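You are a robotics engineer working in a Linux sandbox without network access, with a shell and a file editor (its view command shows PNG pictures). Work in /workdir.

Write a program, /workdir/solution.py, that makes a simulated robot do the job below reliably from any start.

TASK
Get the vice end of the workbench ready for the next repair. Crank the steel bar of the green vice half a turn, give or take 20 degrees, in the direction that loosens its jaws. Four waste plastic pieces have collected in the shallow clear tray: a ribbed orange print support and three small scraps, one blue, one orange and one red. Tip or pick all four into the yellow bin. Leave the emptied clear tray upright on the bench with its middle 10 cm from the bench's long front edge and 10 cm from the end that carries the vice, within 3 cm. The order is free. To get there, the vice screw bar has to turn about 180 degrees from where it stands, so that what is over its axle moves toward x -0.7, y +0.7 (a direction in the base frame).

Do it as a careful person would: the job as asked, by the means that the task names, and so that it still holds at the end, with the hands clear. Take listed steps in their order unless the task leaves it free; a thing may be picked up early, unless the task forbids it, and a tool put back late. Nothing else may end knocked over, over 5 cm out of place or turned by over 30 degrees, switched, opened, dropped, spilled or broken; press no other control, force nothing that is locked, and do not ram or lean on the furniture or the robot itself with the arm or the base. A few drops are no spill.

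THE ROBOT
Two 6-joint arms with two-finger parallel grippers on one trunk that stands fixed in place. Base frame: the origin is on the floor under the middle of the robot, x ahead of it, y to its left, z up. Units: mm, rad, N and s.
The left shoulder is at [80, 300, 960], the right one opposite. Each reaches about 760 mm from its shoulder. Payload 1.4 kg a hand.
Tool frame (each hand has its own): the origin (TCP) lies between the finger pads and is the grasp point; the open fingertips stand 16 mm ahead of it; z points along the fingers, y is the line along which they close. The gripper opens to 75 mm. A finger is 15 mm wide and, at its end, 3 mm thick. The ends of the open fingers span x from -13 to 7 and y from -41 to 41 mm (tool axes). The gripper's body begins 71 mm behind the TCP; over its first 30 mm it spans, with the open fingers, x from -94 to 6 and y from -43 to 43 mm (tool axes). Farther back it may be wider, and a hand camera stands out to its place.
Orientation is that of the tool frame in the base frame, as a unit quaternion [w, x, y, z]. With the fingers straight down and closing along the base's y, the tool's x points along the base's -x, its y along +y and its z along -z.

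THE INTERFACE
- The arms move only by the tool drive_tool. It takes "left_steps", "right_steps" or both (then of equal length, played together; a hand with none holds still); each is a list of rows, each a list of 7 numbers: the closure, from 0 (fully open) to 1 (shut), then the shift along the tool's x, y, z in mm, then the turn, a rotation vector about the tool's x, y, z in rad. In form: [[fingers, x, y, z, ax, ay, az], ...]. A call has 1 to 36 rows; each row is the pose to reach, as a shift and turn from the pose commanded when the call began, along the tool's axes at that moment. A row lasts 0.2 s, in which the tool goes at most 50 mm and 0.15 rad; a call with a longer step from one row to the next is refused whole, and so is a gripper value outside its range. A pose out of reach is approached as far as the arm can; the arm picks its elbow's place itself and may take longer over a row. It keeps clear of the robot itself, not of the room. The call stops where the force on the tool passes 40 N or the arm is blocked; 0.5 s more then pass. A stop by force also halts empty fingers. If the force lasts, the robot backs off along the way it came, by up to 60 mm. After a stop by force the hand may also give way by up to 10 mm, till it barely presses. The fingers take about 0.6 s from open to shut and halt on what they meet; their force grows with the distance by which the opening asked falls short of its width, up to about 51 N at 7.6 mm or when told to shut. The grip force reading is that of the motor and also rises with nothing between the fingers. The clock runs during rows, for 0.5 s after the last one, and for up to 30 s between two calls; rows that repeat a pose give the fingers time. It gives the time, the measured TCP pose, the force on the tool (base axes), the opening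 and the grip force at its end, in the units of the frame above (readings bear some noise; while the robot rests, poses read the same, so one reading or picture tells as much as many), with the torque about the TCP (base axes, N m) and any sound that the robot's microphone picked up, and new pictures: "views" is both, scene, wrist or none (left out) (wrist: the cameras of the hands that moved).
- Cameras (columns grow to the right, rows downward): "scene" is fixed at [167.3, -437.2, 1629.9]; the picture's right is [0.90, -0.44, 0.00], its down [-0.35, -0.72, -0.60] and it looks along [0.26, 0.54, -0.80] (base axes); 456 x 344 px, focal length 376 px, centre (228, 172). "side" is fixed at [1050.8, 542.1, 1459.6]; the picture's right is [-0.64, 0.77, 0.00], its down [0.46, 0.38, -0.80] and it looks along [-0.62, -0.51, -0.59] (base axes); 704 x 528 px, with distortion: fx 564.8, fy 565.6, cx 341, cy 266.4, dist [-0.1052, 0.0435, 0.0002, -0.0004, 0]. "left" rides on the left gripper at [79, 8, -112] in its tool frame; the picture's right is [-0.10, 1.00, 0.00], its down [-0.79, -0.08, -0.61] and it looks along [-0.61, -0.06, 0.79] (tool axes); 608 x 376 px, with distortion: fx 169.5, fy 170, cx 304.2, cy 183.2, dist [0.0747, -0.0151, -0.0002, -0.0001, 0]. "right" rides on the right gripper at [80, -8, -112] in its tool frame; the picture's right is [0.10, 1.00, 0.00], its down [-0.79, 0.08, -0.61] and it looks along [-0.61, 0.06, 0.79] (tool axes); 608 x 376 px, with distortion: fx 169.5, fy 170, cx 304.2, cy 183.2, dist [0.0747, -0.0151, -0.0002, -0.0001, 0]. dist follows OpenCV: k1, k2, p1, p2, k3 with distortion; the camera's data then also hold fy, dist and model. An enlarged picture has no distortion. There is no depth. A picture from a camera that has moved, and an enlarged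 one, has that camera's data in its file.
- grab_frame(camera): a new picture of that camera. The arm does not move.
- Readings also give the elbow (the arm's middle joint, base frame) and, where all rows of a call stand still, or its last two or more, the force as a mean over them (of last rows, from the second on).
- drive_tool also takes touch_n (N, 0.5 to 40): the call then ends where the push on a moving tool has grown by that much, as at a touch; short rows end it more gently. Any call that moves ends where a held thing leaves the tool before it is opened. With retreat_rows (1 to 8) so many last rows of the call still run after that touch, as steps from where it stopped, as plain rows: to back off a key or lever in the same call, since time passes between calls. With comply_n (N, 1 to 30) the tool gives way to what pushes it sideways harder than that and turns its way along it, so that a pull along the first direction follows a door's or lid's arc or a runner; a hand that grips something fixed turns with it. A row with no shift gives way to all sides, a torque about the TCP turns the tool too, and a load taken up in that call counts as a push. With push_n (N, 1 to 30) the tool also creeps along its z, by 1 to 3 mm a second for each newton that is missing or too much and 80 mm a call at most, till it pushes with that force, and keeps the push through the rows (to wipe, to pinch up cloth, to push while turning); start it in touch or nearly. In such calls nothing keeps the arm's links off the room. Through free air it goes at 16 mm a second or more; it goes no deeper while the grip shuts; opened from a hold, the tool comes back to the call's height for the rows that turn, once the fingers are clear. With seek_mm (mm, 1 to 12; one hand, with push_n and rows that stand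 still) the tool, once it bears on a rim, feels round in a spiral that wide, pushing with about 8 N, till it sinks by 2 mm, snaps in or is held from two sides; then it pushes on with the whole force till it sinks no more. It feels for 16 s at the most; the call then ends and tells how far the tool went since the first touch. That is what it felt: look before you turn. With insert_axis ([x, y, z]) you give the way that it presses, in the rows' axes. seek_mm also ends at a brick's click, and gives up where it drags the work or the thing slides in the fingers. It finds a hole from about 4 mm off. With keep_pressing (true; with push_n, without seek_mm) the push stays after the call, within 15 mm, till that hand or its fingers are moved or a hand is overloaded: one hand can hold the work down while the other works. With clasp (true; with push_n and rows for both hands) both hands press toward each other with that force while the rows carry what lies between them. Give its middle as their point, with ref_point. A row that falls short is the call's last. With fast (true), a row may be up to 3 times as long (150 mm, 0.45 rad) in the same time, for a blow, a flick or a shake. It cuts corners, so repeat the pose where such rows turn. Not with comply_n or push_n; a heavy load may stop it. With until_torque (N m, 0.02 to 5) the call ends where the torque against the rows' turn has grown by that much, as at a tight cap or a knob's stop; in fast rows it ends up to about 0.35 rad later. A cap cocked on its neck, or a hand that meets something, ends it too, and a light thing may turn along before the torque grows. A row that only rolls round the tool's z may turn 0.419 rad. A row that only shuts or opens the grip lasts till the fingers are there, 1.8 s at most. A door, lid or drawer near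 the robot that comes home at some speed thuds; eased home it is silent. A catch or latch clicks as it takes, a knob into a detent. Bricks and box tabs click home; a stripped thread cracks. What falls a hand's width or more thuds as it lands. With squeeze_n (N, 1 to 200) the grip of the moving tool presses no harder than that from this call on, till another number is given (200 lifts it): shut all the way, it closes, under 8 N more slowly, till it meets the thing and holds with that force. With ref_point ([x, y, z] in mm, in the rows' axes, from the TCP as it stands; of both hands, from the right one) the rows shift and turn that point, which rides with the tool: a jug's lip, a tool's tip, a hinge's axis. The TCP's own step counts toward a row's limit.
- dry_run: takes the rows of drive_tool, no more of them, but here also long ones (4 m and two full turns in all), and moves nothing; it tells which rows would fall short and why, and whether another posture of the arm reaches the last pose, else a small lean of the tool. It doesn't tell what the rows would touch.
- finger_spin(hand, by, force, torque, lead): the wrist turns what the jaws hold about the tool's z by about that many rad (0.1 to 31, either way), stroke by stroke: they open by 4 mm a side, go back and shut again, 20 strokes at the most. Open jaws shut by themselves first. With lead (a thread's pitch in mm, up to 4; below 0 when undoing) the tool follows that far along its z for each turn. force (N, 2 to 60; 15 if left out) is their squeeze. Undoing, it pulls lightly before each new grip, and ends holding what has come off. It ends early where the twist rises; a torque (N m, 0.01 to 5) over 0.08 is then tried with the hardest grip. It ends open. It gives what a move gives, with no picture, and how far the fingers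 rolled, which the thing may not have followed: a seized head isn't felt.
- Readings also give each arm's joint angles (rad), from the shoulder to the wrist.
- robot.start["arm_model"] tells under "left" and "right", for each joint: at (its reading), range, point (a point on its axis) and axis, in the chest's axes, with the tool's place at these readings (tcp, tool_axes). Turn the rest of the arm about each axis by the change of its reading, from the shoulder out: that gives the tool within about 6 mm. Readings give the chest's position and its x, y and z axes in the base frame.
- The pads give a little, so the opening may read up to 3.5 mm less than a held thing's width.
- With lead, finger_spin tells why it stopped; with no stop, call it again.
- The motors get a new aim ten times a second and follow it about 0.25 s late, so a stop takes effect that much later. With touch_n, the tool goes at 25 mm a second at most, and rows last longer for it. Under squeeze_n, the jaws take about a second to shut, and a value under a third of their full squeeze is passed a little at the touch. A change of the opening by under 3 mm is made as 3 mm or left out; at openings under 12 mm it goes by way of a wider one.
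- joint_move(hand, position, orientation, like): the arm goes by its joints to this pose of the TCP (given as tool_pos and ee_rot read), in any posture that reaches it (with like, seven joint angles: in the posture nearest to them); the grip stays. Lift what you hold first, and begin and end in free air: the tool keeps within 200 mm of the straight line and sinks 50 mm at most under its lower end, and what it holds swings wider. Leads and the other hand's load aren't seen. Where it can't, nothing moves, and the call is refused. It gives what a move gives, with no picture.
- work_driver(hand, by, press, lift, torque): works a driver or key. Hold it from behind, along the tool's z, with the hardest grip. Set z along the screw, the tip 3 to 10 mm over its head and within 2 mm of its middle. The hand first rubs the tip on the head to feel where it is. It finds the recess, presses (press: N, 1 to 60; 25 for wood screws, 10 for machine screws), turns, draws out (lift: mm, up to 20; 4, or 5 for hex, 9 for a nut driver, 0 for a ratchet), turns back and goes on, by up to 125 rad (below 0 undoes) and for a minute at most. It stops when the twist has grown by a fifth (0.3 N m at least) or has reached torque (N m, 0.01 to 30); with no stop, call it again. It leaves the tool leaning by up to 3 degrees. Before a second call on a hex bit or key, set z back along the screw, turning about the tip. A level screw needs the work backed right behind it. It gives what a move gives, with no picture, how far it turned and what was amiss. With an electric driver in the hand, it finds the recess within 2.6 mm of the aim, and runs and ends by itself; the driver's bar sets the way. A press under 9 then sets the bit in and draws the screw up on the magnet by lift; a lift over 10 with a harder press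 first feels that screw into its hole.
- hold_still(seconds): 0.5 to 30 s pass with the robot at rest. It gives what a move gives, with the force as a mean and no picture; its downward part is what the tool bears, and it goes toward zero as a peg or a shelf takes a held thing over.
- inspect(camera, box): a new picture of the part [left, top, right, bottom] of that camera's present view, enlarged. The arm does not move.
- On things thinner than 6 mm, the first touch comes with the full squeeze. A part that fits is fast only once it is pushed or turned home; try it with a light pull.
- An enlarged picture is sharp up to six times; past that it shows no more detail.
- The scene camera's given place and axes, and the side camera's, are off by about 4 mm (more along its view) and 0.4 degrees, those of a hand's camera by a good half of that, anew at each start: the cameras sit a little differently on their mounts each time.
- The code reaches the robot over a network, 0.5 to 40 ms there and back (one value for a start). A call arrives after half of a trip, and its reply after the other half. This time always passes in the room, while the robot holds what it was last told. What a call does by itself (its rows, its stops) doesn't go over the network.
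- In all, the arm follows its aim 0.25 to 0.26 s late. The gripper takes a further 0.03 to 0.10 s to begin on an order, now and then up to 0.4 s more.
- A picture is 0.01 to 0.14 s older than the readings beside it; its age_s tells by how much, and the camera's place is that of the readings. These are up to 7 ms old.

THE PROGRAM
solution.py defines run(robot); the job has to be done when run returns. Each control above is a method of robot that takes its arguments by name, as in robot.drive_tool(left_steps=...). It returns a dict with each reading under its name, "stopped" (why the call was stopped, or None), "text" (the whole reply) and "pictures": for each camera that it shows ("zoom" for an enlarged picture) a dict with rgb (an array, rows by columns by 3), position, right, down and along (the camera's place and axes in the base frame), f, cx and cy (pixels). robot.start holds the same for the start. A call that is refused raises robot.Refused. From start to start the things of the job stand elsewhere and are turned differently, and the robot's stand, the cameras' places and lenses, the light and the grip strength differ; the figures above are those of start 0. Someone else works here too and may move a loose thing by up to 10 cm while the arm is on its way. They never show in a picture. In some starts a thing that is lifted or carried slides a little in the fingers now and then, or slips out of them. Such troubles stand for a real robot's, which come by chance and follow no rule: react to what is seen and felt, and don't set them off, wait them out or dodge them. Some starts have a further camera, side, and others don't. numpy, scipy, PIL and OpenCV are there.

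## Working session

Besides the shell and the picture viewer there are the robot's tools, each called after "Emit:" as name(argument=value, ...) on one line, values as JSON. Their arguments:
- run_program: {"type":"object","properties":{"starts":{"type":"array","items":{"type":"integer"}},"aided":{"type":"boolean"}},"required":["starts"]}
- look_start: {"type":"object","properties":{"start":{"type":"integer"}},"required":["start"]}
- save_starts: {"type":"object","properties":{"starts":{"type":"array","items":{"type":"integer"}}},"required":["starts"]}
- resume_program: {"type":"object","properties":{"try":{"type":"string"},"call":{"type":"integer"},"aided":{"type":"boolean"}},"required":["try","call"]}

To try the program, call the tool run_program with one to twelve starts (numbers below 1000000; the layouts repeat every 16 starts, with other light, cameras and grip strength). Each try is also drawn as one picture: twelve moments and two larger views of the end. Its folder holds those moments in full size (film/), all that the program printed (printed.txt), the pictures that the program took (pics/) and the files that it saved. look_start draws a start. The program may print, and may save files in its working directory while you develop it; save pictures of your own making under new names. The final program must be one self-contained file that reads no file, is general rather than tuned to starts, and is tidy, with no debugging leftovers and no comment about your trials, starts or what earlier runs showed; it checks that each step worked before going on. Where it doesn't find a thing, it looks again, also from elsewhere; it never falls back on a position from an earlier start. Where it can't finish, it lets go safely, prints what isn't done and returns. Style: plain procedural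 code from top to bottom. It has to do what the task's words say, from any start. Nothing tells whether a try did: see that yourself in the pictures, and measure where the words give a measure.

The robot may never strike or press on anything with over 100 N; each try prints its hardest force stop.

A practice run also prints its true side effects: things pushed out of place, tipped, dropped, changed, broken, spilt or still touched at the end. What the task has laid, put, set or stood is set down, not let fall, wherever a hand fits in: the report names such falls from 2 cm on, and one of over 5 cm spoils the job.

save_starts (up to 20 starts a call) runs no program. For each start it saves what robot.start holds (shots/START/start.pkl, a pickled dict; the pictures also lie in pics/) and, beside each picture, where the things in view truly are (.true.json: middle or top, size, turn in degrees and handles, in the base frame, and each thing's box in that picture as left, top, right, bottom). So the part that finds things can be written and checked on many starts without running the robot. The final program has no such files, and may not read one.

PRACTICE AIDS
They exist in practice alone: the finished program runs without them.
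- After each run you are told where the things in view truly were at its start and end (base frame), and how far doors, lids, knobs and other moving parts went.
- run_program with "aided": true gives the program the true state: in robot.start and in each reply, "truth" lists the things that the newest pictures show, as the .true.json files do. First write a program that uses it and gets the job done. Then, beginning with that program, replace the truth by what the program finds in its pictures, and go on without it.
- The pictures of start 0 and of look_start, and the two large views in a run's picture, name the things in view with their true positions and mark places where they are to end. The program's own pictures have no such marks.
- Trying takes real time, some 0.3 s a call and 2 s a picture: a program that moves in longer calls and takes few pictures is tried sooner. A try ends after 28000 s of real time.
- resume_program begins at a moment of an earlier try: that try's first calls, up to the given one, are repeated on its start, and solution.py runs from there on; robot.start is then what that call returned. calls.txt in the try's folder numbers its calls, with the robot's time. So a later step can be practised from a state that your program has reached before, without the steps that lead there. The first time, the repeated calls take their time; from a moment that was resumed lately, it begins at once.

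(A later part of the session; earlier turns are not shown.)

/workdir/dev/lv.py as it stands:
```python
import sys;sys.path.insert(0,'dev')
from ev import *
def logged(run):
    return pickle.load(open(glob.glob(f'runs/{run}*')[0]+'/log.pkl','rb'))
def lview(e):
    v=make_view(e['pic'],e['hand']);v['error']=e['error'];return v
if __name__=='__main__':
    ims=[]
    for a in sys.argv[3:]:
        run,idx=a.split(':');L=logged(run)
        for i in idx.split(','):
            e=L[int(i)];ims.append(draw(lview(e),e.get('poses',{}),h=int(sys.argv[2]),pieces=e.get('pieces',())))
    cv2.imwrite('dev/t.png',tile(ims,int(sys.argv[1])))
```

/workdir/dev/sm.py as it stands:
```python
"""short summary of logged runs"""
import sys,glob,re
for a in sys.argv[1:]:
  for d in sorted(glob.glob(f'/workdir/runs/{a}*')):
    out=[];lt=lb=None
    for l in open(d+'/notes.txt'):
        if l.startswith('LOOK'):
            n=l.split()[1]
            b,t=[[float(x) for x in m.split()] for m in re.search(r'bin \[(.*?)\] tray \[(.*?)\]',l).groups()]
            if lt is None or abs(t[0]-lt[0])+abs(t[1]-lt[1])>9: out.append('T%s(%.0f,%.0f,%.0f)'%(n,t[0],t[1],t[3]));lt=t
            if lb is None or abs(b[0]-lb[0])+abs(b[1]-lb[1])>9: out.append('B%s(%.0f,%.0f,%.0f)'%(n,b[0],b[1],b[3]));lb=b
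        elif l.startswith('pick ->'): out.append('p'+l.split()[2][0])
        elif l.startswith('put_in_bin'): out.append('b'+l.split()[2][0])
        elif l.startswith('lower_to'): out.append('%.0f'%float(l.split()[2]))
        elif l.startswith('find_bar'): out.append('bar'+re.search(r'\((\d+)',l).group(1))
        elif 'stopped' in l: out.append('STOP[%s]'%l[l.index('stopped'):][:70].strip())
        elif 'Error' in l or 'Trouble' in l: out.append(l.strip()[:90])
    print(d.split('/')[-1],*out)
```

Emit:
run_program(starts=[56,57,58,59,60,61,62,63])

```text
start 56: the program ran to its end; ended at 216 s after 133 calls; force stops 0; side effects: none; picture: runs/010_start56/film.png
truly, at the start (base frame, mm): vice screw bar middle [527.0, -124.0, 896.0], turned to -0.0 degrees (shut 0.0, open 200.0); failed print scrap middle [521.0, 111.0, 860.0], turned 135.0 degrees; parts bin middle [585.0, 388.0, 912.0], turned 171.0 degrees; failed print scrap middle [479.0, 153.0, 860.0], turned 135.0 degrees; snapped print support middle [449.0, 124.0, 862.0], turned 135.0 degrees; failed print scrap middle [490.0, 80.0, 860.0], turned 135.0 degrees; clear parts tray middle [484.0, 117.0, 862.0], turned 135.0 degrees; workbench top [983.0, 516.0, 850.0], turned 135.0 degrees; bench light switch middle [388.0, 305.0, 780.0], turned to 12.0 degrees (shut -12.0, open 12.0); vice jaw middle [580.0, -71.0, 920.0], slid to -0.0 (shut 0.0, open 80.0); failed print scrap middle [782.0, -240.0, 860.0], turned -150.0 degrees; printed gear middle [707.0, 247.0, 854.0], turned 135.0 degrees; scrap tray middle [806.0, -240.0, 870.0], turned 135.0 degrees; felt applicator middle [693.0, 156.0, 872.0], turned 145.0 degrees
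truly, at the end (base frame, mm): vice screw bar middle [525.0, -126.0, 896.0], turned to 178.9 degrees (shut 0.0, open 200.0); failed print scrap middle [588.0, 389.0, 861.0], turned 172.0 degrees; parts bin middle [585.0, 388.0, 912.0], turned 171.0 degrees; failed print scrap middle [578.0, 310.0, 862.0], turned 32.0 degrees; snapped print support middle [557.0, 428.0, 863.0], turned -104.0 degrees; failed print scrap middle [591.0, 427.0, 863.0], turned -141.0 degrees; clear parts tray middle [425.0, 222.0, 862.0], turned 134.0 degrees; workbench top [983.0, 516.0, 850.0], turned 135.0 degrees; bench light switch middle [388.0, 305.0, 780.0], turned to 12.0 degrees (shut -12.0, open 12.0); vice jaw middle [577.0, -73.0, 920.0], slid to 3.0 (shut 0.0, open 80.0)
truly, parts that move: vice screw bar turns from 0 (shut) to 200 (open) degrees: -0 at the start, -0 to 180 on the way, 178.9 at the end; bench light switch turns from -12 (shut) to 12 (open) degrees: 12 at the start, 12 to 12 on the way, 12 at the end; vice jaw slides from 0 (shut) to 80 (open) mm: -0 at the start, -0 to 3 on the way, 3 at the end; bath dial turns from 0 (shut) to 120 (open) degrees: 0 at the start, 0 to 0 on the way, 0 at the end; spray bottle trigger turns from 0 (shut) to 20 (open) degrees: -0 at the start, -0 to -0 on the way, -0 at the end

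start 57: the program ran to its end; ended at 205 s after 119 calls; force stops 0; side effects: none; picture: runs/010_start57/film.png
truly, at the start (base frame, mm): vice screw bar middle [527.0, -124.0, 896.0], turned to -0.0 degrees (shut 0.0, open 200.0); failed print scrap middle [521.0, 111.0, 860.0], turned 135.0 degrees; parts bin middle [542.0, 346.0, 912.0], turned -155.0 degrees; failed print scrap middle [479.0, 153.0, 860.0], turned 135.0 degrees; snapped print support middle [449.0, 124.0, 862.0], turned 135.0 degrees; failed print scrap middle [490.0, 80.0, 860.0], turned 135.0 degrees; clear parts tray middle [484.0, 117.0, 862.0], turned 135.0 degrees; workbench top [983.0, 516.0, 850.0], turned 135.0 degrees; bench light switch middle [388.0, 305.0, 780.0], turned to 12.0 degrees (shut -12.0, open 12.0); vice jaw middle [580.0, -71.0, 920.0], slid to -0.0 (shut 0.0, open 80.0); failed print scrap middle [782.0, -240.0, 860.0], turned -150.0 degrees; printed gear middle [707.0, 247.0, 854.0], turned 135.0 degrees; felt applicator middle [693.0, 156.0, 872.0], turned 145.0 degrees; scrap tray middle [806.0, -240.0, 870.0], turned 135.0 degrees
truly, at the end (base frame, mm): vice screw bar middle [525.0, -126.0, 896.0], turned to 178.9 degrees (shut 0.0, open 200.0); failed print scrap middle [543.0, 382.0, 860.0], turned -153.0 degrees; parts bin middle [542.0, 346.0, 912.0], turned -155.0 degrees; failed print scrap middle [501.0, 409.0, 860.0], turned -128.0 degrees; snapped print support middle [501.0, 362.0, 862.0], turned 17.0 degrees; failed print scrap middle [546.0, 362.0, 863.0], turned -153.0 degrees; clear parts tray middle [427.0, 220.0, 862.0], turned 135.0 degrees; workbench top [983.0, 516.0, 850.0], turned 135.0 degrees; bench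 light switch middle [388.0, 305.0, 780.0], turned to 12.0 degrees (shut -12.0, open 12.0); vice jaw middle [577.0, -73.0, 920.0], slid to 3.0 (shut 0.0, open 80.0)
truly, parts that move: vice screw bar turns from 0 (shut) to 200 (open) degrees: -0 at the start, -0 to 178.9 on the way, 178.9 at the end; bench light switch turns from -12 (shut) to 12 (open) degrees: 12 at the start, 12 to 12 on the way, 12 at the end; vice jaw slides from 0 (shut) to 80 (open) mm: -0 at the start, -0 to 3 on the way, 3 at the end; bath dial turns from 0 (shut) to 120 (open) degrees: 0 at the start, 0 to 0 on the way, 0 at the end; spray bottle trigger turns from 0 (shut) to 20 (open) degrees: -0 at the start, -0 to -0 on the way, -0 at the end

start 58: the program ran to its end; ended at 230 s after 147 calls; force stops 0; side effects: none; picture: runs/010_start58/film.png
truly, at the start (base frame, mm): vice screw bar middle [527.0, -195.0, 896.0], turned to -0.0 degrees (shut 0.0, open 200.0); failed print scrap middle [521.0, 40.0, 860.0], turned 135.0 degrees; parts bin middle [617.0, 346.0, 912.0], turned 60.0 degrees; failed print scrap middle [479.0, 83.0, 860.0], turned 135.0 degrees; snapped print support middle [449.0, 53.0, 862.0], turned 135.0 degrees; failed print scrap middle [490.0, 9.0, 860.0], turned 135.0 degrees; clear parts tray middle [484.0, 46.0, 862.0], turned 135.0 degrees; workbench top [983.0, 445.0, 850.0], turned 135.0 degrees; bench light switch middle [388.0, 235.0, 780.0], turned to 12.0 degrees (shut -12.0, open 12.0); vice jaw middle [580.0, -142.0, 920.0], slid to -0.0 (shut 0.0, open 80.0); failed print scrap middle [782.0, -311.0, 860.0], turned -150.0 degrees; scrap tray middle [806.0, -311.0, 870.0], turned 135.0 degrees; printed gear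 middle [707.0, 177.0, 854.0], turned 135.0 degrees; spray bottle middle [820.0, -184.0, 985.0], turned -135.0 degrees; felt applicator middle [693.0, 85.0, 872.0], turned 145.0 degrees
truly, at the end (base frame, mm): vice screw bar middle [525.0, -197.0, 896.0], turned to 178.9 degrees (shut 0.0, open 200.0); failed print scrap middle [562.0, 440.0, 861.0], turned -90.0 degrees; parts bin middle [617.0, 346.0, 912.0], turned 60.0 degrees; failed print scrap middle [550.0, 392.0, 860.0], turned 79.0 degrees; snapped print support middle [604.0, 394.0, 862.0], turned 95.0 degrees; failed print scrap middle [568.0, 354.0, 860.0], turned 64.0 degrees; clear parts tray middle [420.0, 152.0, 862.0], turned 134.0 degrees; workbench top [983.0, 445.0, 850.0], turned 135.0 degrees; bench light switch middle [388.0, 235.0, 780.0], turned to 12.0 degrees (shut -12.0, open 12.0); vice jaw middle [577.0, -144.0, 920.0], slid to 3.0 (shut 0.0, open 80.0)
truly, parts that move: vice screw bar turns from 0 (shut) to 200 (open) degrees: -0 at the start, -0 to 178.9 on the way, 178.9 at the end; bench light switch turns from -12 (shut) to 12 (open) degrees: 12 at the start, 12 to 12 on the way, 12 at the end; vice jaw slides from 0 (shut) to 80 (open) mm: -0 at the start, -0 to 3 on the way, 3 at the end; bath dial turns from 0 (shut) to 120 (open) degrees: 0 at the start, 0 to 0 on the way, 0 at the end; spray bottle trigger turns from 0 (shut) to 20 (open) degrees: -0 at the start, -0 to -0 on the way, -0 at the end

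start 59: the program ran to its end; ended at 197 s after 117 calls; force stops 0; side effects: none; picture: runs/010_start59/film.png
truly, at the start (base frame, mm): vice screw bar middle [527.0, -195.0, 896.0], turned to -0.0 degrees (shut 0.0, open 200.0); failed print scrap middle [521.0, 40.0, 860.0], turned 135.0 degrees; parts bin middle [609.0, 275.0, 912.0], turned -32.0 degrees; failed print scrap middle [479.0, 83.0, 860.0], turned 135.0 degrees; snapped print support middle [449.0, 53.0, 862.0], turned 135.0 degrees; failed print scrap middle [490.0, 9.0, 860.0], turned 135.0 degrees; clear parts tray middle [484.0, 46.0, 862.0], turned 135.0 degrees; workbench top [983.0, 445.0, 850.0], turned 135.0 degrees; bench light switch middle [388.0, 235.0, 780.0], turned to 12.0 degrees (shut -12.0, open 12.0); vice jaw middle [580.0, -142.0, 920.0], slid to -0.0 (shut 0.0, open 80.0); printed gear middle [707.0, 177.0, 854.0], turned 135.0 degrees; felt applicator middle [693.0, 85.0, 872.0], turned 145.0 degrees; failed print scrap middle [782.0, -311.0, 860.0], turned -150.0 degrees; small bolt middle [788.0, 263.0, 854.0], turned -25.0 degrees; scrap tray middle [806.0, -311.0, 870.0], turned 135.0 degrees; spray bottle middle [820.0, -184.0, 985.0], turned -135.0 degrees
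truly, at the end (base frame, mm): vice screw bar middle [525.0, -197.0, 896.0], turned to 181.4 degrees (shut 0.0, open 200.0); failed print scrap middle [604.0, 166.0, 860.0], turned -144.0 degrees; parts bin middle [609.0, 275.0, 912.0], turned -32.0 degrees; failed print scrap middle [606.0, 247.0, 860.0], turned 140.0 degrees; snapped print support middle [608.0, 221.0, 862.0], turned -157.0 degrees; failed print scrap middle [611.0, 263.0, 863.0], turned 139.0 degrees; clear parts tray middle [423.0, 148.0, 862.0], turned 135.0 degrees; workbench top [983.0, 445.0, 850.0], turned 135.0 degrees; bench light switch middle [388.0, 235.0, 780.0], turned to 12.0 degrees (shut -12.0, open 12.0); vice jaw middle [577.0, -144.0, 920.0], slid to 3.0 (shut 0.0, open 80.0)
truly, parts that move: vice screw bar turns from 0 (shut) to 200 (open) degrees: -0 at the start, -0 to 181.4 on the way, 181.4 at the end; bench light switch turns from -12 (shut) to 12 (open) degrees: 12 at the start, 12 to 12 on the way, 12 at the end; vice jaw slides from 0 (shut) to 80 (open) mm: -0 at the start, -0 to 3 on the way, 3 at the end; bath dial turns from 0 (shut) to 120 (open) degrees: 0 at the start, 0 to 0 on the way, 0 at the end; spray bottle trigger turns from 0 (shut) to 20 (open) degrees: -0 at the start, -0 to -0 on the way, -0 at the end

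start 60: the program ran to its end; ended at 214 s after 122 calls; force stops 0; side effects: none; picture: runs/010_start60/film.png
truly, at the start (base frame, mm): vice screw bar middle [527.0, -124.0, 896.0], turned to -0.0 degrees (shut 0.0, open 200.0); failed print scrap middle [521.0, 111.0, 860.0], turned 135.0 degrees; parts bin middle [563.0, 363.0, 912.0], turned -93.0 degrees; failed print scrap middle [479.0, 153.0, 860.0], turned 135.0 degrees; snapped print support middle [449.0, 124.0, 862.0], turned 135.0 degrees; failed print scrap middle [490.0, 80.0, 860.0], turned 135.0 degrees; clear parts tray middle [484.0, 117.0, 862.0], turned 135.0 degrees; bench light switch middle [388.0, 305.0, 780.0], turned to 12.0 degrees (shut -12.0, open 12.0); vice jaw middle [580.0, -71.0, 920.0], slid to -0.0 (shut 0.0, open 80.0); printed gear middle [707.0, 247.0, 854.0], turned 135.0 degrees; scrap tray middle [806.0, -240.0, 870.0], turned 135.0 degrees; felt applicator middle [693.0, 156.0, 872.0], turned 145.0 degrees
truly, at the end (base frame, mm): vice screw bar middle [525.0, -126.0, 896.0], turned to 174.9 degrees (shut 0.0, open 200.0); failed print scrap middle [525.0, 315.0, 861.0], turned -147.0 degrees; parts bin middle [563.0, 363.0, 912.0], turned -93.0 degrees; failed print scrap middle [591.0, 325.0, 862.0], turned -143.0 degrees; snapped print support middle [524.0, 345.0, 874.0], turned -140.0 degrees; failed print scrap middle [531.0, 344.0, 860.0], turned -124.0 degrees; clear parts tray middle [419.0, 216.0, 862.0], turned 134.0 degrees; bench light switch middle [388.0, 305.0, 780.0], turned to 12.0 degrees (shut -12.0, open 12.0); vice jaw middle [577.0, -73.0, 920.0], slid to 2.9 (shut 0.0, open 80.0)
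truly, parts that move: vice screw bar turns from 0 (shut) to 200 (open) degrees: -0 at the start, -0 to 174.9 on the way, 174.9 at the end; bench light switch turns from -12 (shut) to 12 (open) degrees: 12 at the start, 12 to 12 on the way, 12 at the end; vice jaw slides from 0 (shut) to 80 (open) mm: -0 at the start, -0 to 2.9 on the way, 2.9 at the end; bath dial turns from 0 (shut) to 120 (open) degrees: 0 at the start, 0 to 0 on the way, 0 at the end; spray bottle trigger turns from 0 (shut) to 20 (open) degrees: -0 at the start, -0 to -0 on the way, -0 at the end

start 61: the program ran to its end; ended at 207 s after 122 calls; force stops 0; side effects: none; picture: runs/010_start61/film.png
truly, at the start (base frame, mm): vice screw bar middle [491.0, -159.0, 896.0], turned to -0.0 degrees (shut 0.0, open 200.0); failed print scrap middle [486.0, 76.0, 860.0], turned 135.0 degrees; parts bin middle [571.0, 346.0, 912.0], turned 36.0 degrees; failed print scrap middle [443.0, 118.0, 860.0], turned 135.0 degrees; snapped print support middle [414.0, 88.0, 862.0], turned 135.0 degrees; failed print scrap middle [455.0, 45.0, 860.0], turned 135.0 degrees; clear parts tray middle [449.0, 81.0, 862.0], turned 135.0 degrees; workbench top [948.0, 481.0, 850.0], turned 135.0 degrees; bench light switch middle [352.0, 270.0, 780.0], turned to 12.0 degrees (shut -12.0, open 12.0); vice jaw middle [544.0, -106.0, 920.0], slid to -0.0 (shut 0.0, open 80.0); scrap tray middle [771.0, -276.0, 870.0], turned 135.0 degrees; printed gear middle [672.0, 212.0, 854.0], turned 135.0 degrees; felt applicator middle [658.0, 120.0, 872.0], turned 145.0 degrees; spray bottle middle [785.0, -148.0, 985.0], turned -135.0 degrees; small bolt middle [752.0, 299.0, 854.0], turned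 -25.0 degrees
truly, at the end (base frame, mm): vice screw bar middle [489.0, -161.0, 896.0], turned to 178.5 degrees (shut 0.0, open 200.0); failed print scrap middle [615.0, 332.0, 860.0], turned -132.0 degrees; parts bin middle [571.0, 346.0, 912.0], turned 36.0 degrees; failed print scrap middle [549.0, 398.0, 862.0], turned 78.0 degrees; snapped print support middle [605.0, 357.0, 862.0], turned -122.0 degrees; failed print scrap middle [563.0, 367.0, 863.0], turned -161.0 degrees; clear parts tray middle [384.0, 184.0, 862.0], turned 134.0 degrees; workbench top [948.0, 481.0, 850.0], turned 135.0 degrees; bench light switch middle [352.0, 270.0, 780.0], turned to 12.0 degrees (shut -12.0, open 12.0); vice jaw middle [542.0, -108.0, 920.0], slid to 3.0 (shut 0.0, open 80.0)
truly, parts that move: vice screw bar turns from 0 (shut) to 200 (open) degrees: -0 at the start, -0 to 178.8 on the way, 178.5 at the end; bench light switch turns from -12 (shut) to 12 (open) degrees: 12 at the start, 12 to 12 on the way, 12 at the end; vice jaw slides from 0 (shut) to 80 (open) mm: -0 at the start, -0 to 3 on the way, 3 at the end; bath dial turns from 0 (shut) to 120 (open) degrees: 0 at the start, 0 to 0 on the way, 0 at the end; spray bottle trigger turns from 0 (shut) to 20 (open) degrees: -0 at the start, -0 to -0 on the way, -0 at the end

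start 62: the program ran to its end; ended at 198 s after 121 calls; force stops 0; side effects: none; picture: runs/010_start62/film.png
truly, at the start (base frame, mm): vice screw bar middle [562.0, -159.0, 896.0], turned to -0.0 degrees (shut 0.0, open 200.0); failed print scrap middle [556.0, 76.0, 860.0], turned 135.0 degrees; parts bin middle [576.0, 296.0, 912.0], turned -126.0 degrees; failed print scrap middle [514.0, 118.0, 860.0], turned 135.0 degrees; snapped print support middle [484.0, 88.0, 862.0], turned 135.0 degrees; failed print scrap middle [525.0, 45.0, 860.0], turned 135.0 degrees; clear parts tray middle [520.0, 81.0, 862.0], turned 135.0 degrees; bench light switch middle [423.0, 270.0, 780.0], turned to 12.0 degrees (shut -12.0, open 12.0); vice jaw middle [615.0, -106.0, 920.0], slid to -0.0 (shut 0.0, open 80.0); printed gear middle [742.0, 212.0, 854.0], turned 135.0 degrees; scrap tray middle [841.0, -276.0, 870.0], turned 135.0 degrees
truly, at the end (base frame, mm): vice screw bar middle [560.0, -161.0, 896.0], turned to 178.8 degrees (shut 0.0, open 200.0); failed print scrap middle [582.0, 349.0, 861.0], turned 65.0 degrees; parts bin middle [576.0, 296.0, 912.0], turned -126.0 degrees; failed print scrap middle [498.0, 304.0, 860.0], turned 137.0 degrees; snapped print support middle [556.0, 324.0, 862.0], turned -128.0 degrees; failed print scrap middle [555.0, 295.0, 860.0], turned -151.0 degrees; clear parts tray middle [457.0, 182.0, 862.0], turned 134.0 degrees; bench light switch middle [423.0, 270.0, 780.0], turned to 12.0 degrees (shut -12.0, open 12.0); vice jaw middle [613.0, -108.0, 920.0], slid to 3.0 (shut 0.0, open 80.0)
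truly, parts that move: vice screw bar turns from 0 (shut) to 200 (open) degrees: -0 at the start, -0 to 178.8 on the way, 178.8 at the end; bench light switch turns from -12 (shut) to 12 (open) degrees: 12 at the start, 12 to 12 on the way, 12 at the end; vice jaw slides from 0 (shut) to 80 (open) mm: -0 at the start, -0 to 3 on the way, 3 at the end; spray bottle trigger turns from 0 (shut) to 20 (open) degrees: -0 at the start, -0 to -0 on the way, -0 at the end; bath dial turns from 0 (shut) to 120 (open) degrees: 0 at the start, 0 to 0 on the way, 0 at the end

start 63: the program ran to its end; ended at 222 s after 135 calls; force stops 0; side effects: none; picture: runs/010_start63/film.png
truly, at the start (base frame, mm): vice screw bar middle [527.0, -195.0, 896.0], turned to -0.0 degrees (shut 0.0, open 200.0); failed print scrap middle [521.0, 40.0, 860.0], turned 135.0 degrees; parts bin middle [600.0, 296.0, 912.0], turned 117.0 degrees; failed print scrap middle [479.0, 83.0, 860.0], turned 135.0 degrees; snapped print support middle [449.0, 53.0, 862.0], turned 135.0 degrees; failed print scrap middle [490.0, 9.0, 860.0], turned 135.0 degrees; clear parts tray middle [484.0, 46.0, 862.0], turned 135.0 degrees; workbench top [983.0, 445.0, 850.0], turned 135.0 degrees; bench light switch middle [388.0, 235.0, 780.0], turned to 12.0 degrees (shut -12.0, open 12.0); vice jaw middle [580.0, -142.0, 920.0], slid to -0.0 (shut 0.0, open 80.0); scrap tray middle [806.0, -311.0, 870.0], turned 135.0 degrees; printed gear middle [707.0, 177.0, 854.0], turned 135.0 degrees; spray bottle middle [820.0, -184.0, 985.0], turned -135.0 degrees; felt applicator middle [693.0, 85.0, 872.0], turned 145.0 degrees
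truly, at the end (base frame, mm): vice screw bar middle [525.0, -197.0, 896.0], turned to 179.9 degrees (shut 0.0, open 200.0); failed print scrap middle [602.0, 273.0, 860.0], turned -1.0 degrees; parts bin middle [600.0, 296.0, 912.0], turned 117.0 degrees; failed print scrap middle [633.0, 317.0, 860.0], turned 111.0 degrees; snapped print support middle [685.0, 326.0, 862.0], turned -152.0 degrees; failed print scrap middle [672.0, 373.0, 863.0], turned -130.0 degrees; clear parts tray middle [414.0, 144.0, 862.0], turned 135.0 degrees; workbench top [983.0, 445.0, 850.0], turned 135.0 degrees; bench light switch middle [388.0, 235.0, 780.0], turned to 12.0 degrees (shut -12.0, open 12.0); vice jaw middle [577.0, -144.0, 920.0], slid to 3.0 (shut 0.0, open 80.0)
truly, parts that move: vice screw bar turns from 0 (shut) to 200 (open) degrees: -0 at the start, -0 to 179.9 on the way, 179.9 at the end; bench light switch turns from -12 (shut) to 12 (open) degrees: 12 at the start, 12 to 12 on the way, 12 at the end; vice jaw slides from 0 (shut) to 80 (open) mm: -0 at the start, -0 to 3 on the way, 3 at the end; spray bottle trigger turns from 0 (shut) to 20 (open) degrees: -0 at the start, -0 to -0 on the way, -0 at the end; bath dial turns from 0 (shut) to 120 (open) degrees: 0 at the start, 0 to 0 on the way, 0 at the end
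```

```bash
cd /workdir && python dev/sm.py 010
```

```text
010_start56 T3(485,125,135) B3(586,400,172) -1 pT B5(578,390,171) bT T7(493,131,136) -3 pT bT T12(486,128,138) -6 pT bT 3 pF -7 pT bT T23(496,132,135) -6 T25(426,231,134) bar1 bar178
010_start57 T3(482,116,135) B3(540,346,205) 4 pT bT 0 pT bT 2 pT bT 4 pT bT T19(490,123,136) 0 T23(427,220,135) bar0 bar179
010_start58 T3(483,39,134) B3(620,336,240) 1 pF pF T8(453,77,137) pF T9(487,40,134) -1 pT bT T15(500,30,134) 2 pT bT T18(497,42,135) 0 pT bT 0 pT bT T26(505,48,134) -0 T30(422,148,133) bar0 bar179
010_start59 T3(483,47,135) B3(608,278,328) 1 pT bT 2 pT bT T11(492,50,137) 3 pT bT 4 pT bT T19(500,56,136) 2 T23(422,150,135) bar0 bar1
010_start60 T3(484,109,135) B3(562,358,267) T4(474,110,136) -0 pT bT T7(483,108,136) T8(477,112,136) 1 pT bT T11(485,110,136) T12(498,93,136) -1 pT bT T15(486,111,136) 2 pT bT 2 T24(419,209,134) bar175 bar175
010_start61 T3(452,80,135) B3(574,347,216) -1 pT bT 2 pT bT -0 pT bT -1 pT bT 0 T23(388,184,134) bar0 bar178
010_start62 T3(519,80,135) B3(575,296,235) T4(514,74,134) -2 pT bT 3 pT bT T12(528,65,135) -0 pT bT T15(526,79,136) 0 pT bT T21(531,85,135) -1 T23(457,183,134) bar0 bar179
010_start63 T3(485,48,136) B3(603,300,118) -1 pT B6(597,296,117) bT T8(476,46,141) -2 pT bT T11(486,48,136) 0 pT bT pF 3 pT bT -2 T25(414,146,135) bar0 bar0
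```

```bash
cd /workdir && grep -E "^LOOK|pieces|^pick" runs/010_start58/notes.txt | cut -c1-205 | head -22; grep -B9 -A3 "pick -> False" runs/010_start5[6]/notes.txt runs/010_start63/notes.txt -h | cut -c1-170; python dev/lv.py 3 300 010_start58:1,4,5,6,7,8,11,12
```

```text
  pieces o[447.  49.][18. 37.] o[477.  77.][15. 19.] r[489.   3.][20. 20.] b[521.  34.][13. 17.]
LOOK 3 left [ -0.2 -14.1   1.8  -2.2  -2.8   0.5] {'tray': 0.93} {'bench': 1.0, 'vice': 0.87, 'bin': 0.9, 'tray': 0.92} bin [619.6 336.5 848.9 239.6] tray [482.8  38.6 848.9 134.2] 0.2s
  pieces o[446.  49.][18. 38.] o[477.  77.][15. 19.] r[488.   3.][18. 20.] b[519.  34.][13. 18.]
LOOK 4 left [ -1.6 -14.3   1.3  -2.3  -2.5   0.6] {'tray': 1.0} {'bench': 0.42, 'vice': 0.28, 'bin': 0.0, 'tray': 0.63} bin [619.6 336.5 848.9 239.6] tray [477.9  37.2 848.9 133.2] 0.1s
pick -> False 0.5s
  pieces o[451.  50.][18. 37.] o[481.  79.][16. 19.] r[489.   1.][20. 19.] b[525.  36.][13. 18.]
LOOK 5 left [ -1.9 -14.1  -1.7  -1.7  -2.2   0.6] {'tray': 1.0} {'bench': 1.0, 'vice': 0.75, 'bin': 1.0, 'tray': 0.95} bin [619.6 336.5 848.9 239.6] tray [487.7  40.6 848.9 135. ] 0.2s
  pieces r[464.  34.][13. 14.] b[493.  63.][11. 14.]
LOOK 6 left [ -1.3 -14.1  -1.7  -1.6  -2.3   0.6] {'tray': 0.45} {'bench': 0.0, 'vice': 0.0, 'bin': 0.0} bin [619.6 336.5 848.9 239.6] tray [487.7  40.6 848.9 135. ] 0.4s
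pick -> False 0.6s
  pieces o[450.  49.][18. 37.] o[481.  78.][15. 19.] r[488.   0.][20. 19.] b[524.  35.][13. 18.]
LOOK 7 left [  0.3 -14.6  -0.6  -1.7  -3.    0.8] {'tray': 0.97} {'bench': 1.0, 'vice': 0.88, 'bin': 0.94, 'tray': 0.93} bin [619.6 336.5 848.9 239.6] tray [487.2  39.9 848.9 134.9] 0.2s
  pieces o[461.  97.][13. 16.] r[466.  34.][13. 14.] b[494.  63.][11. 13.]
LOOK 8 left [  0.7 -14.6  -0.6  -1.7  -3.1   0.8] {'tray': 0.63} {'bench': 0.0, 'vice': 0.07, 'bin': 0.0, 'tray': 0.7} bin [619.6 336.5 848.9 239.6] tray [452.8  77.  848.9 136.9] 0.4s
pick -> False 0.7s
  pieces o[450.  50.][18. 37.] o[481.  79.][16. 19.] r[489.   0.][20. 21.] o[713.  74.][18. 11.]bench b[525.  35.][12. 17.]
LOOK 9 left [  0.6 -14.6   0.6  -1.9  -3.4   0.7] {'tray': 0.91} {'bench': 1.0, 'vice': 0.92, 'bin': 0.83, 'tray': 0.88} bin [619.6 336.5 848.9 239.6] tray [487.2  40.4 848.9 134.5] 0.6s
  pieces o[450.  50.][18. 37.] o[481.  78.][15. 19.] r[488.   1.][19. 20.] b[525.  35.][13. 17.]
LOOK 10 left [ -0.  -14.   -0.   -1.9  -3.2   0.9] {'tray': 0.96} {'bench': 1.0, 'vice': 0.88, 'bin': 0.94, 'tray': 0.97} bin [619.6 336.5 848.9 239.6] tray [486.9  40.  848.9 134.9] 0.2s
  pieces o[448.  51.][18. 36.] o[479.  79.][16. 19.] r[487.   1.][19. 21.]
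LOOK 11 left [ -1.2 -14.5   0.   -2.1  -3.    1.1] {'tray': 0.96} {'bench': 0.57, 'vice': 0.59, 'bin': 0.0, 'tray': 0.87} bin [619.6 336.5 848.9 239.6] tray [480.6  42.1 848.9 136.5] 0.1s
pick -> True 0.6s
LOOK 16 left [  0.4  -2.  -13.   -1.3  -3.3   3. ] {'tray': 1.0} {'bench': 0.7, 'vice': 0.53, 'bin': 0.0, 'tray': 0.8} bin [579.3 389.7 841.3 171.4] tray [485.9 132.4 841
plan_pick [447.4 144.9 862. ] pitch 20 y [0.7 0.7 0. ] (np.float64(37.399749755859375),) 0.2s
  105.0 l 1 [447. 145. 899.] err [-2.4 -0.6 -5.3] 0.7 F [6.9, -3.5, 1.2] op 37.4   
  106.2 l 1 [447. 145. 899.] err [-3.1  0.6 -2.1] 0.5 F [2.1, -1.0, -1.7] op 37.4   
  108.9 l 1 [447. 145. 854.] err [ 3.  -2.5 10.9] 1.6 F [0.1, 0.2, 1.6] op 37.4 {'pace': 4.5}  
lower_to_touch -> 2.8804784921933333 0.0s
  111.8 l 1 [450. 142. 865.] err [ 0.1  0.4 -0.5] 0.3 F [-1.9, -0.3, 0.8] op 0.0 {'squeeze_n': 15}  
  112.9 l 1 [451. 143. 864.] err [-0.3  0.1 -0.6] 0.0 F [0.6, -0.8, 1.8] op 37.1 {'squeeze_n': 15}  
  114.4 l 1 [450. 143. 909.] err [ -3.3   2.2 -10.1] 1.5 F [0.8, -0.6, -1.4] op 37.1   
pick -> False 0.5s
  116.0 l 1 [ 447.  145. 1019.] err [-1.8  0.5  9.5] 1.5 F [-4.7, 2.8, -2.9] op 37.1   
  117.5 l 1 [ 430.  154. 1019.] err [ 4.1  0.7 -5.9] 1.1 F [4.9, -0.9, 3.2] op 37.1   
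  pieces o[455. 138.][17. 36.] o[509. 300.][25.  7.]bin
--
  106.6 l 1 [ 428.   80. 1026.] err [ 2.4 -1.  -8. ] 1.0 F [5.4, -2.3, 2.4] op 31.7   
  pieces o[480.  86.][15. 18.]
LOOK 15 left [ 2.5  6.6 -6.7 -2.7 -0.1  1.8] {'tray': 0.96} {'bench': 1.0, 'vice': 0.88, 'bin': 0.98, 'tray': 0.83} bin [596.3 296.1 848.  117.7] tray [486.9  47.5 848.  
plan_pick [475.1  90.2 868.8] pitch 20 y [0.7 0.7 0. ] (np.float64(35.38854217529297),) 0.2s
  108.5 l 1 [ 430.   78. 1026.] err [-2.4  1.6  8.6] 0.8 F [-4.7, 2.7, -3.1] op 35.8   
  109.8 l 1 [ 475.   90. 1026.] err [-0.5 -1.9 -1.8] 0.7 F [1.3, -1.8, 1.7] op 35.8   
  111.4 l 1 [475.  90. 914.] err [-0.5 -0.9 -0.5] 0.3 F [2.2, -1.1, 1.4] op 35.8   
  pieces o[513.  40.][16. 19.]
LOOK 16 left [ 0.3  5.1 -5.8 -2.8  0.1  1.7] {'tray': 0.91} {'bench': 0.79, 'vice': 0.33, 'bin': 1.0, 'tray': 0.61} bin [596.3 296.1 848.  117.7] tray [484.5  48.  848.  
pick -> False 0.3s
  113.1 l 1 [ 473.   88. 1026.] err [-0.4  0.2  1.1] 0.3 F [-4.3, 0.1, -2.5] op 35.8   
  114.4 l 1 [ 433.   79. 1026.] err [ 3.3  0.1 -5.6] 0.9 F [2.2, -1.6, -0.5] op 35.8   
  pieces o[527.  21.][16. 19.]
```

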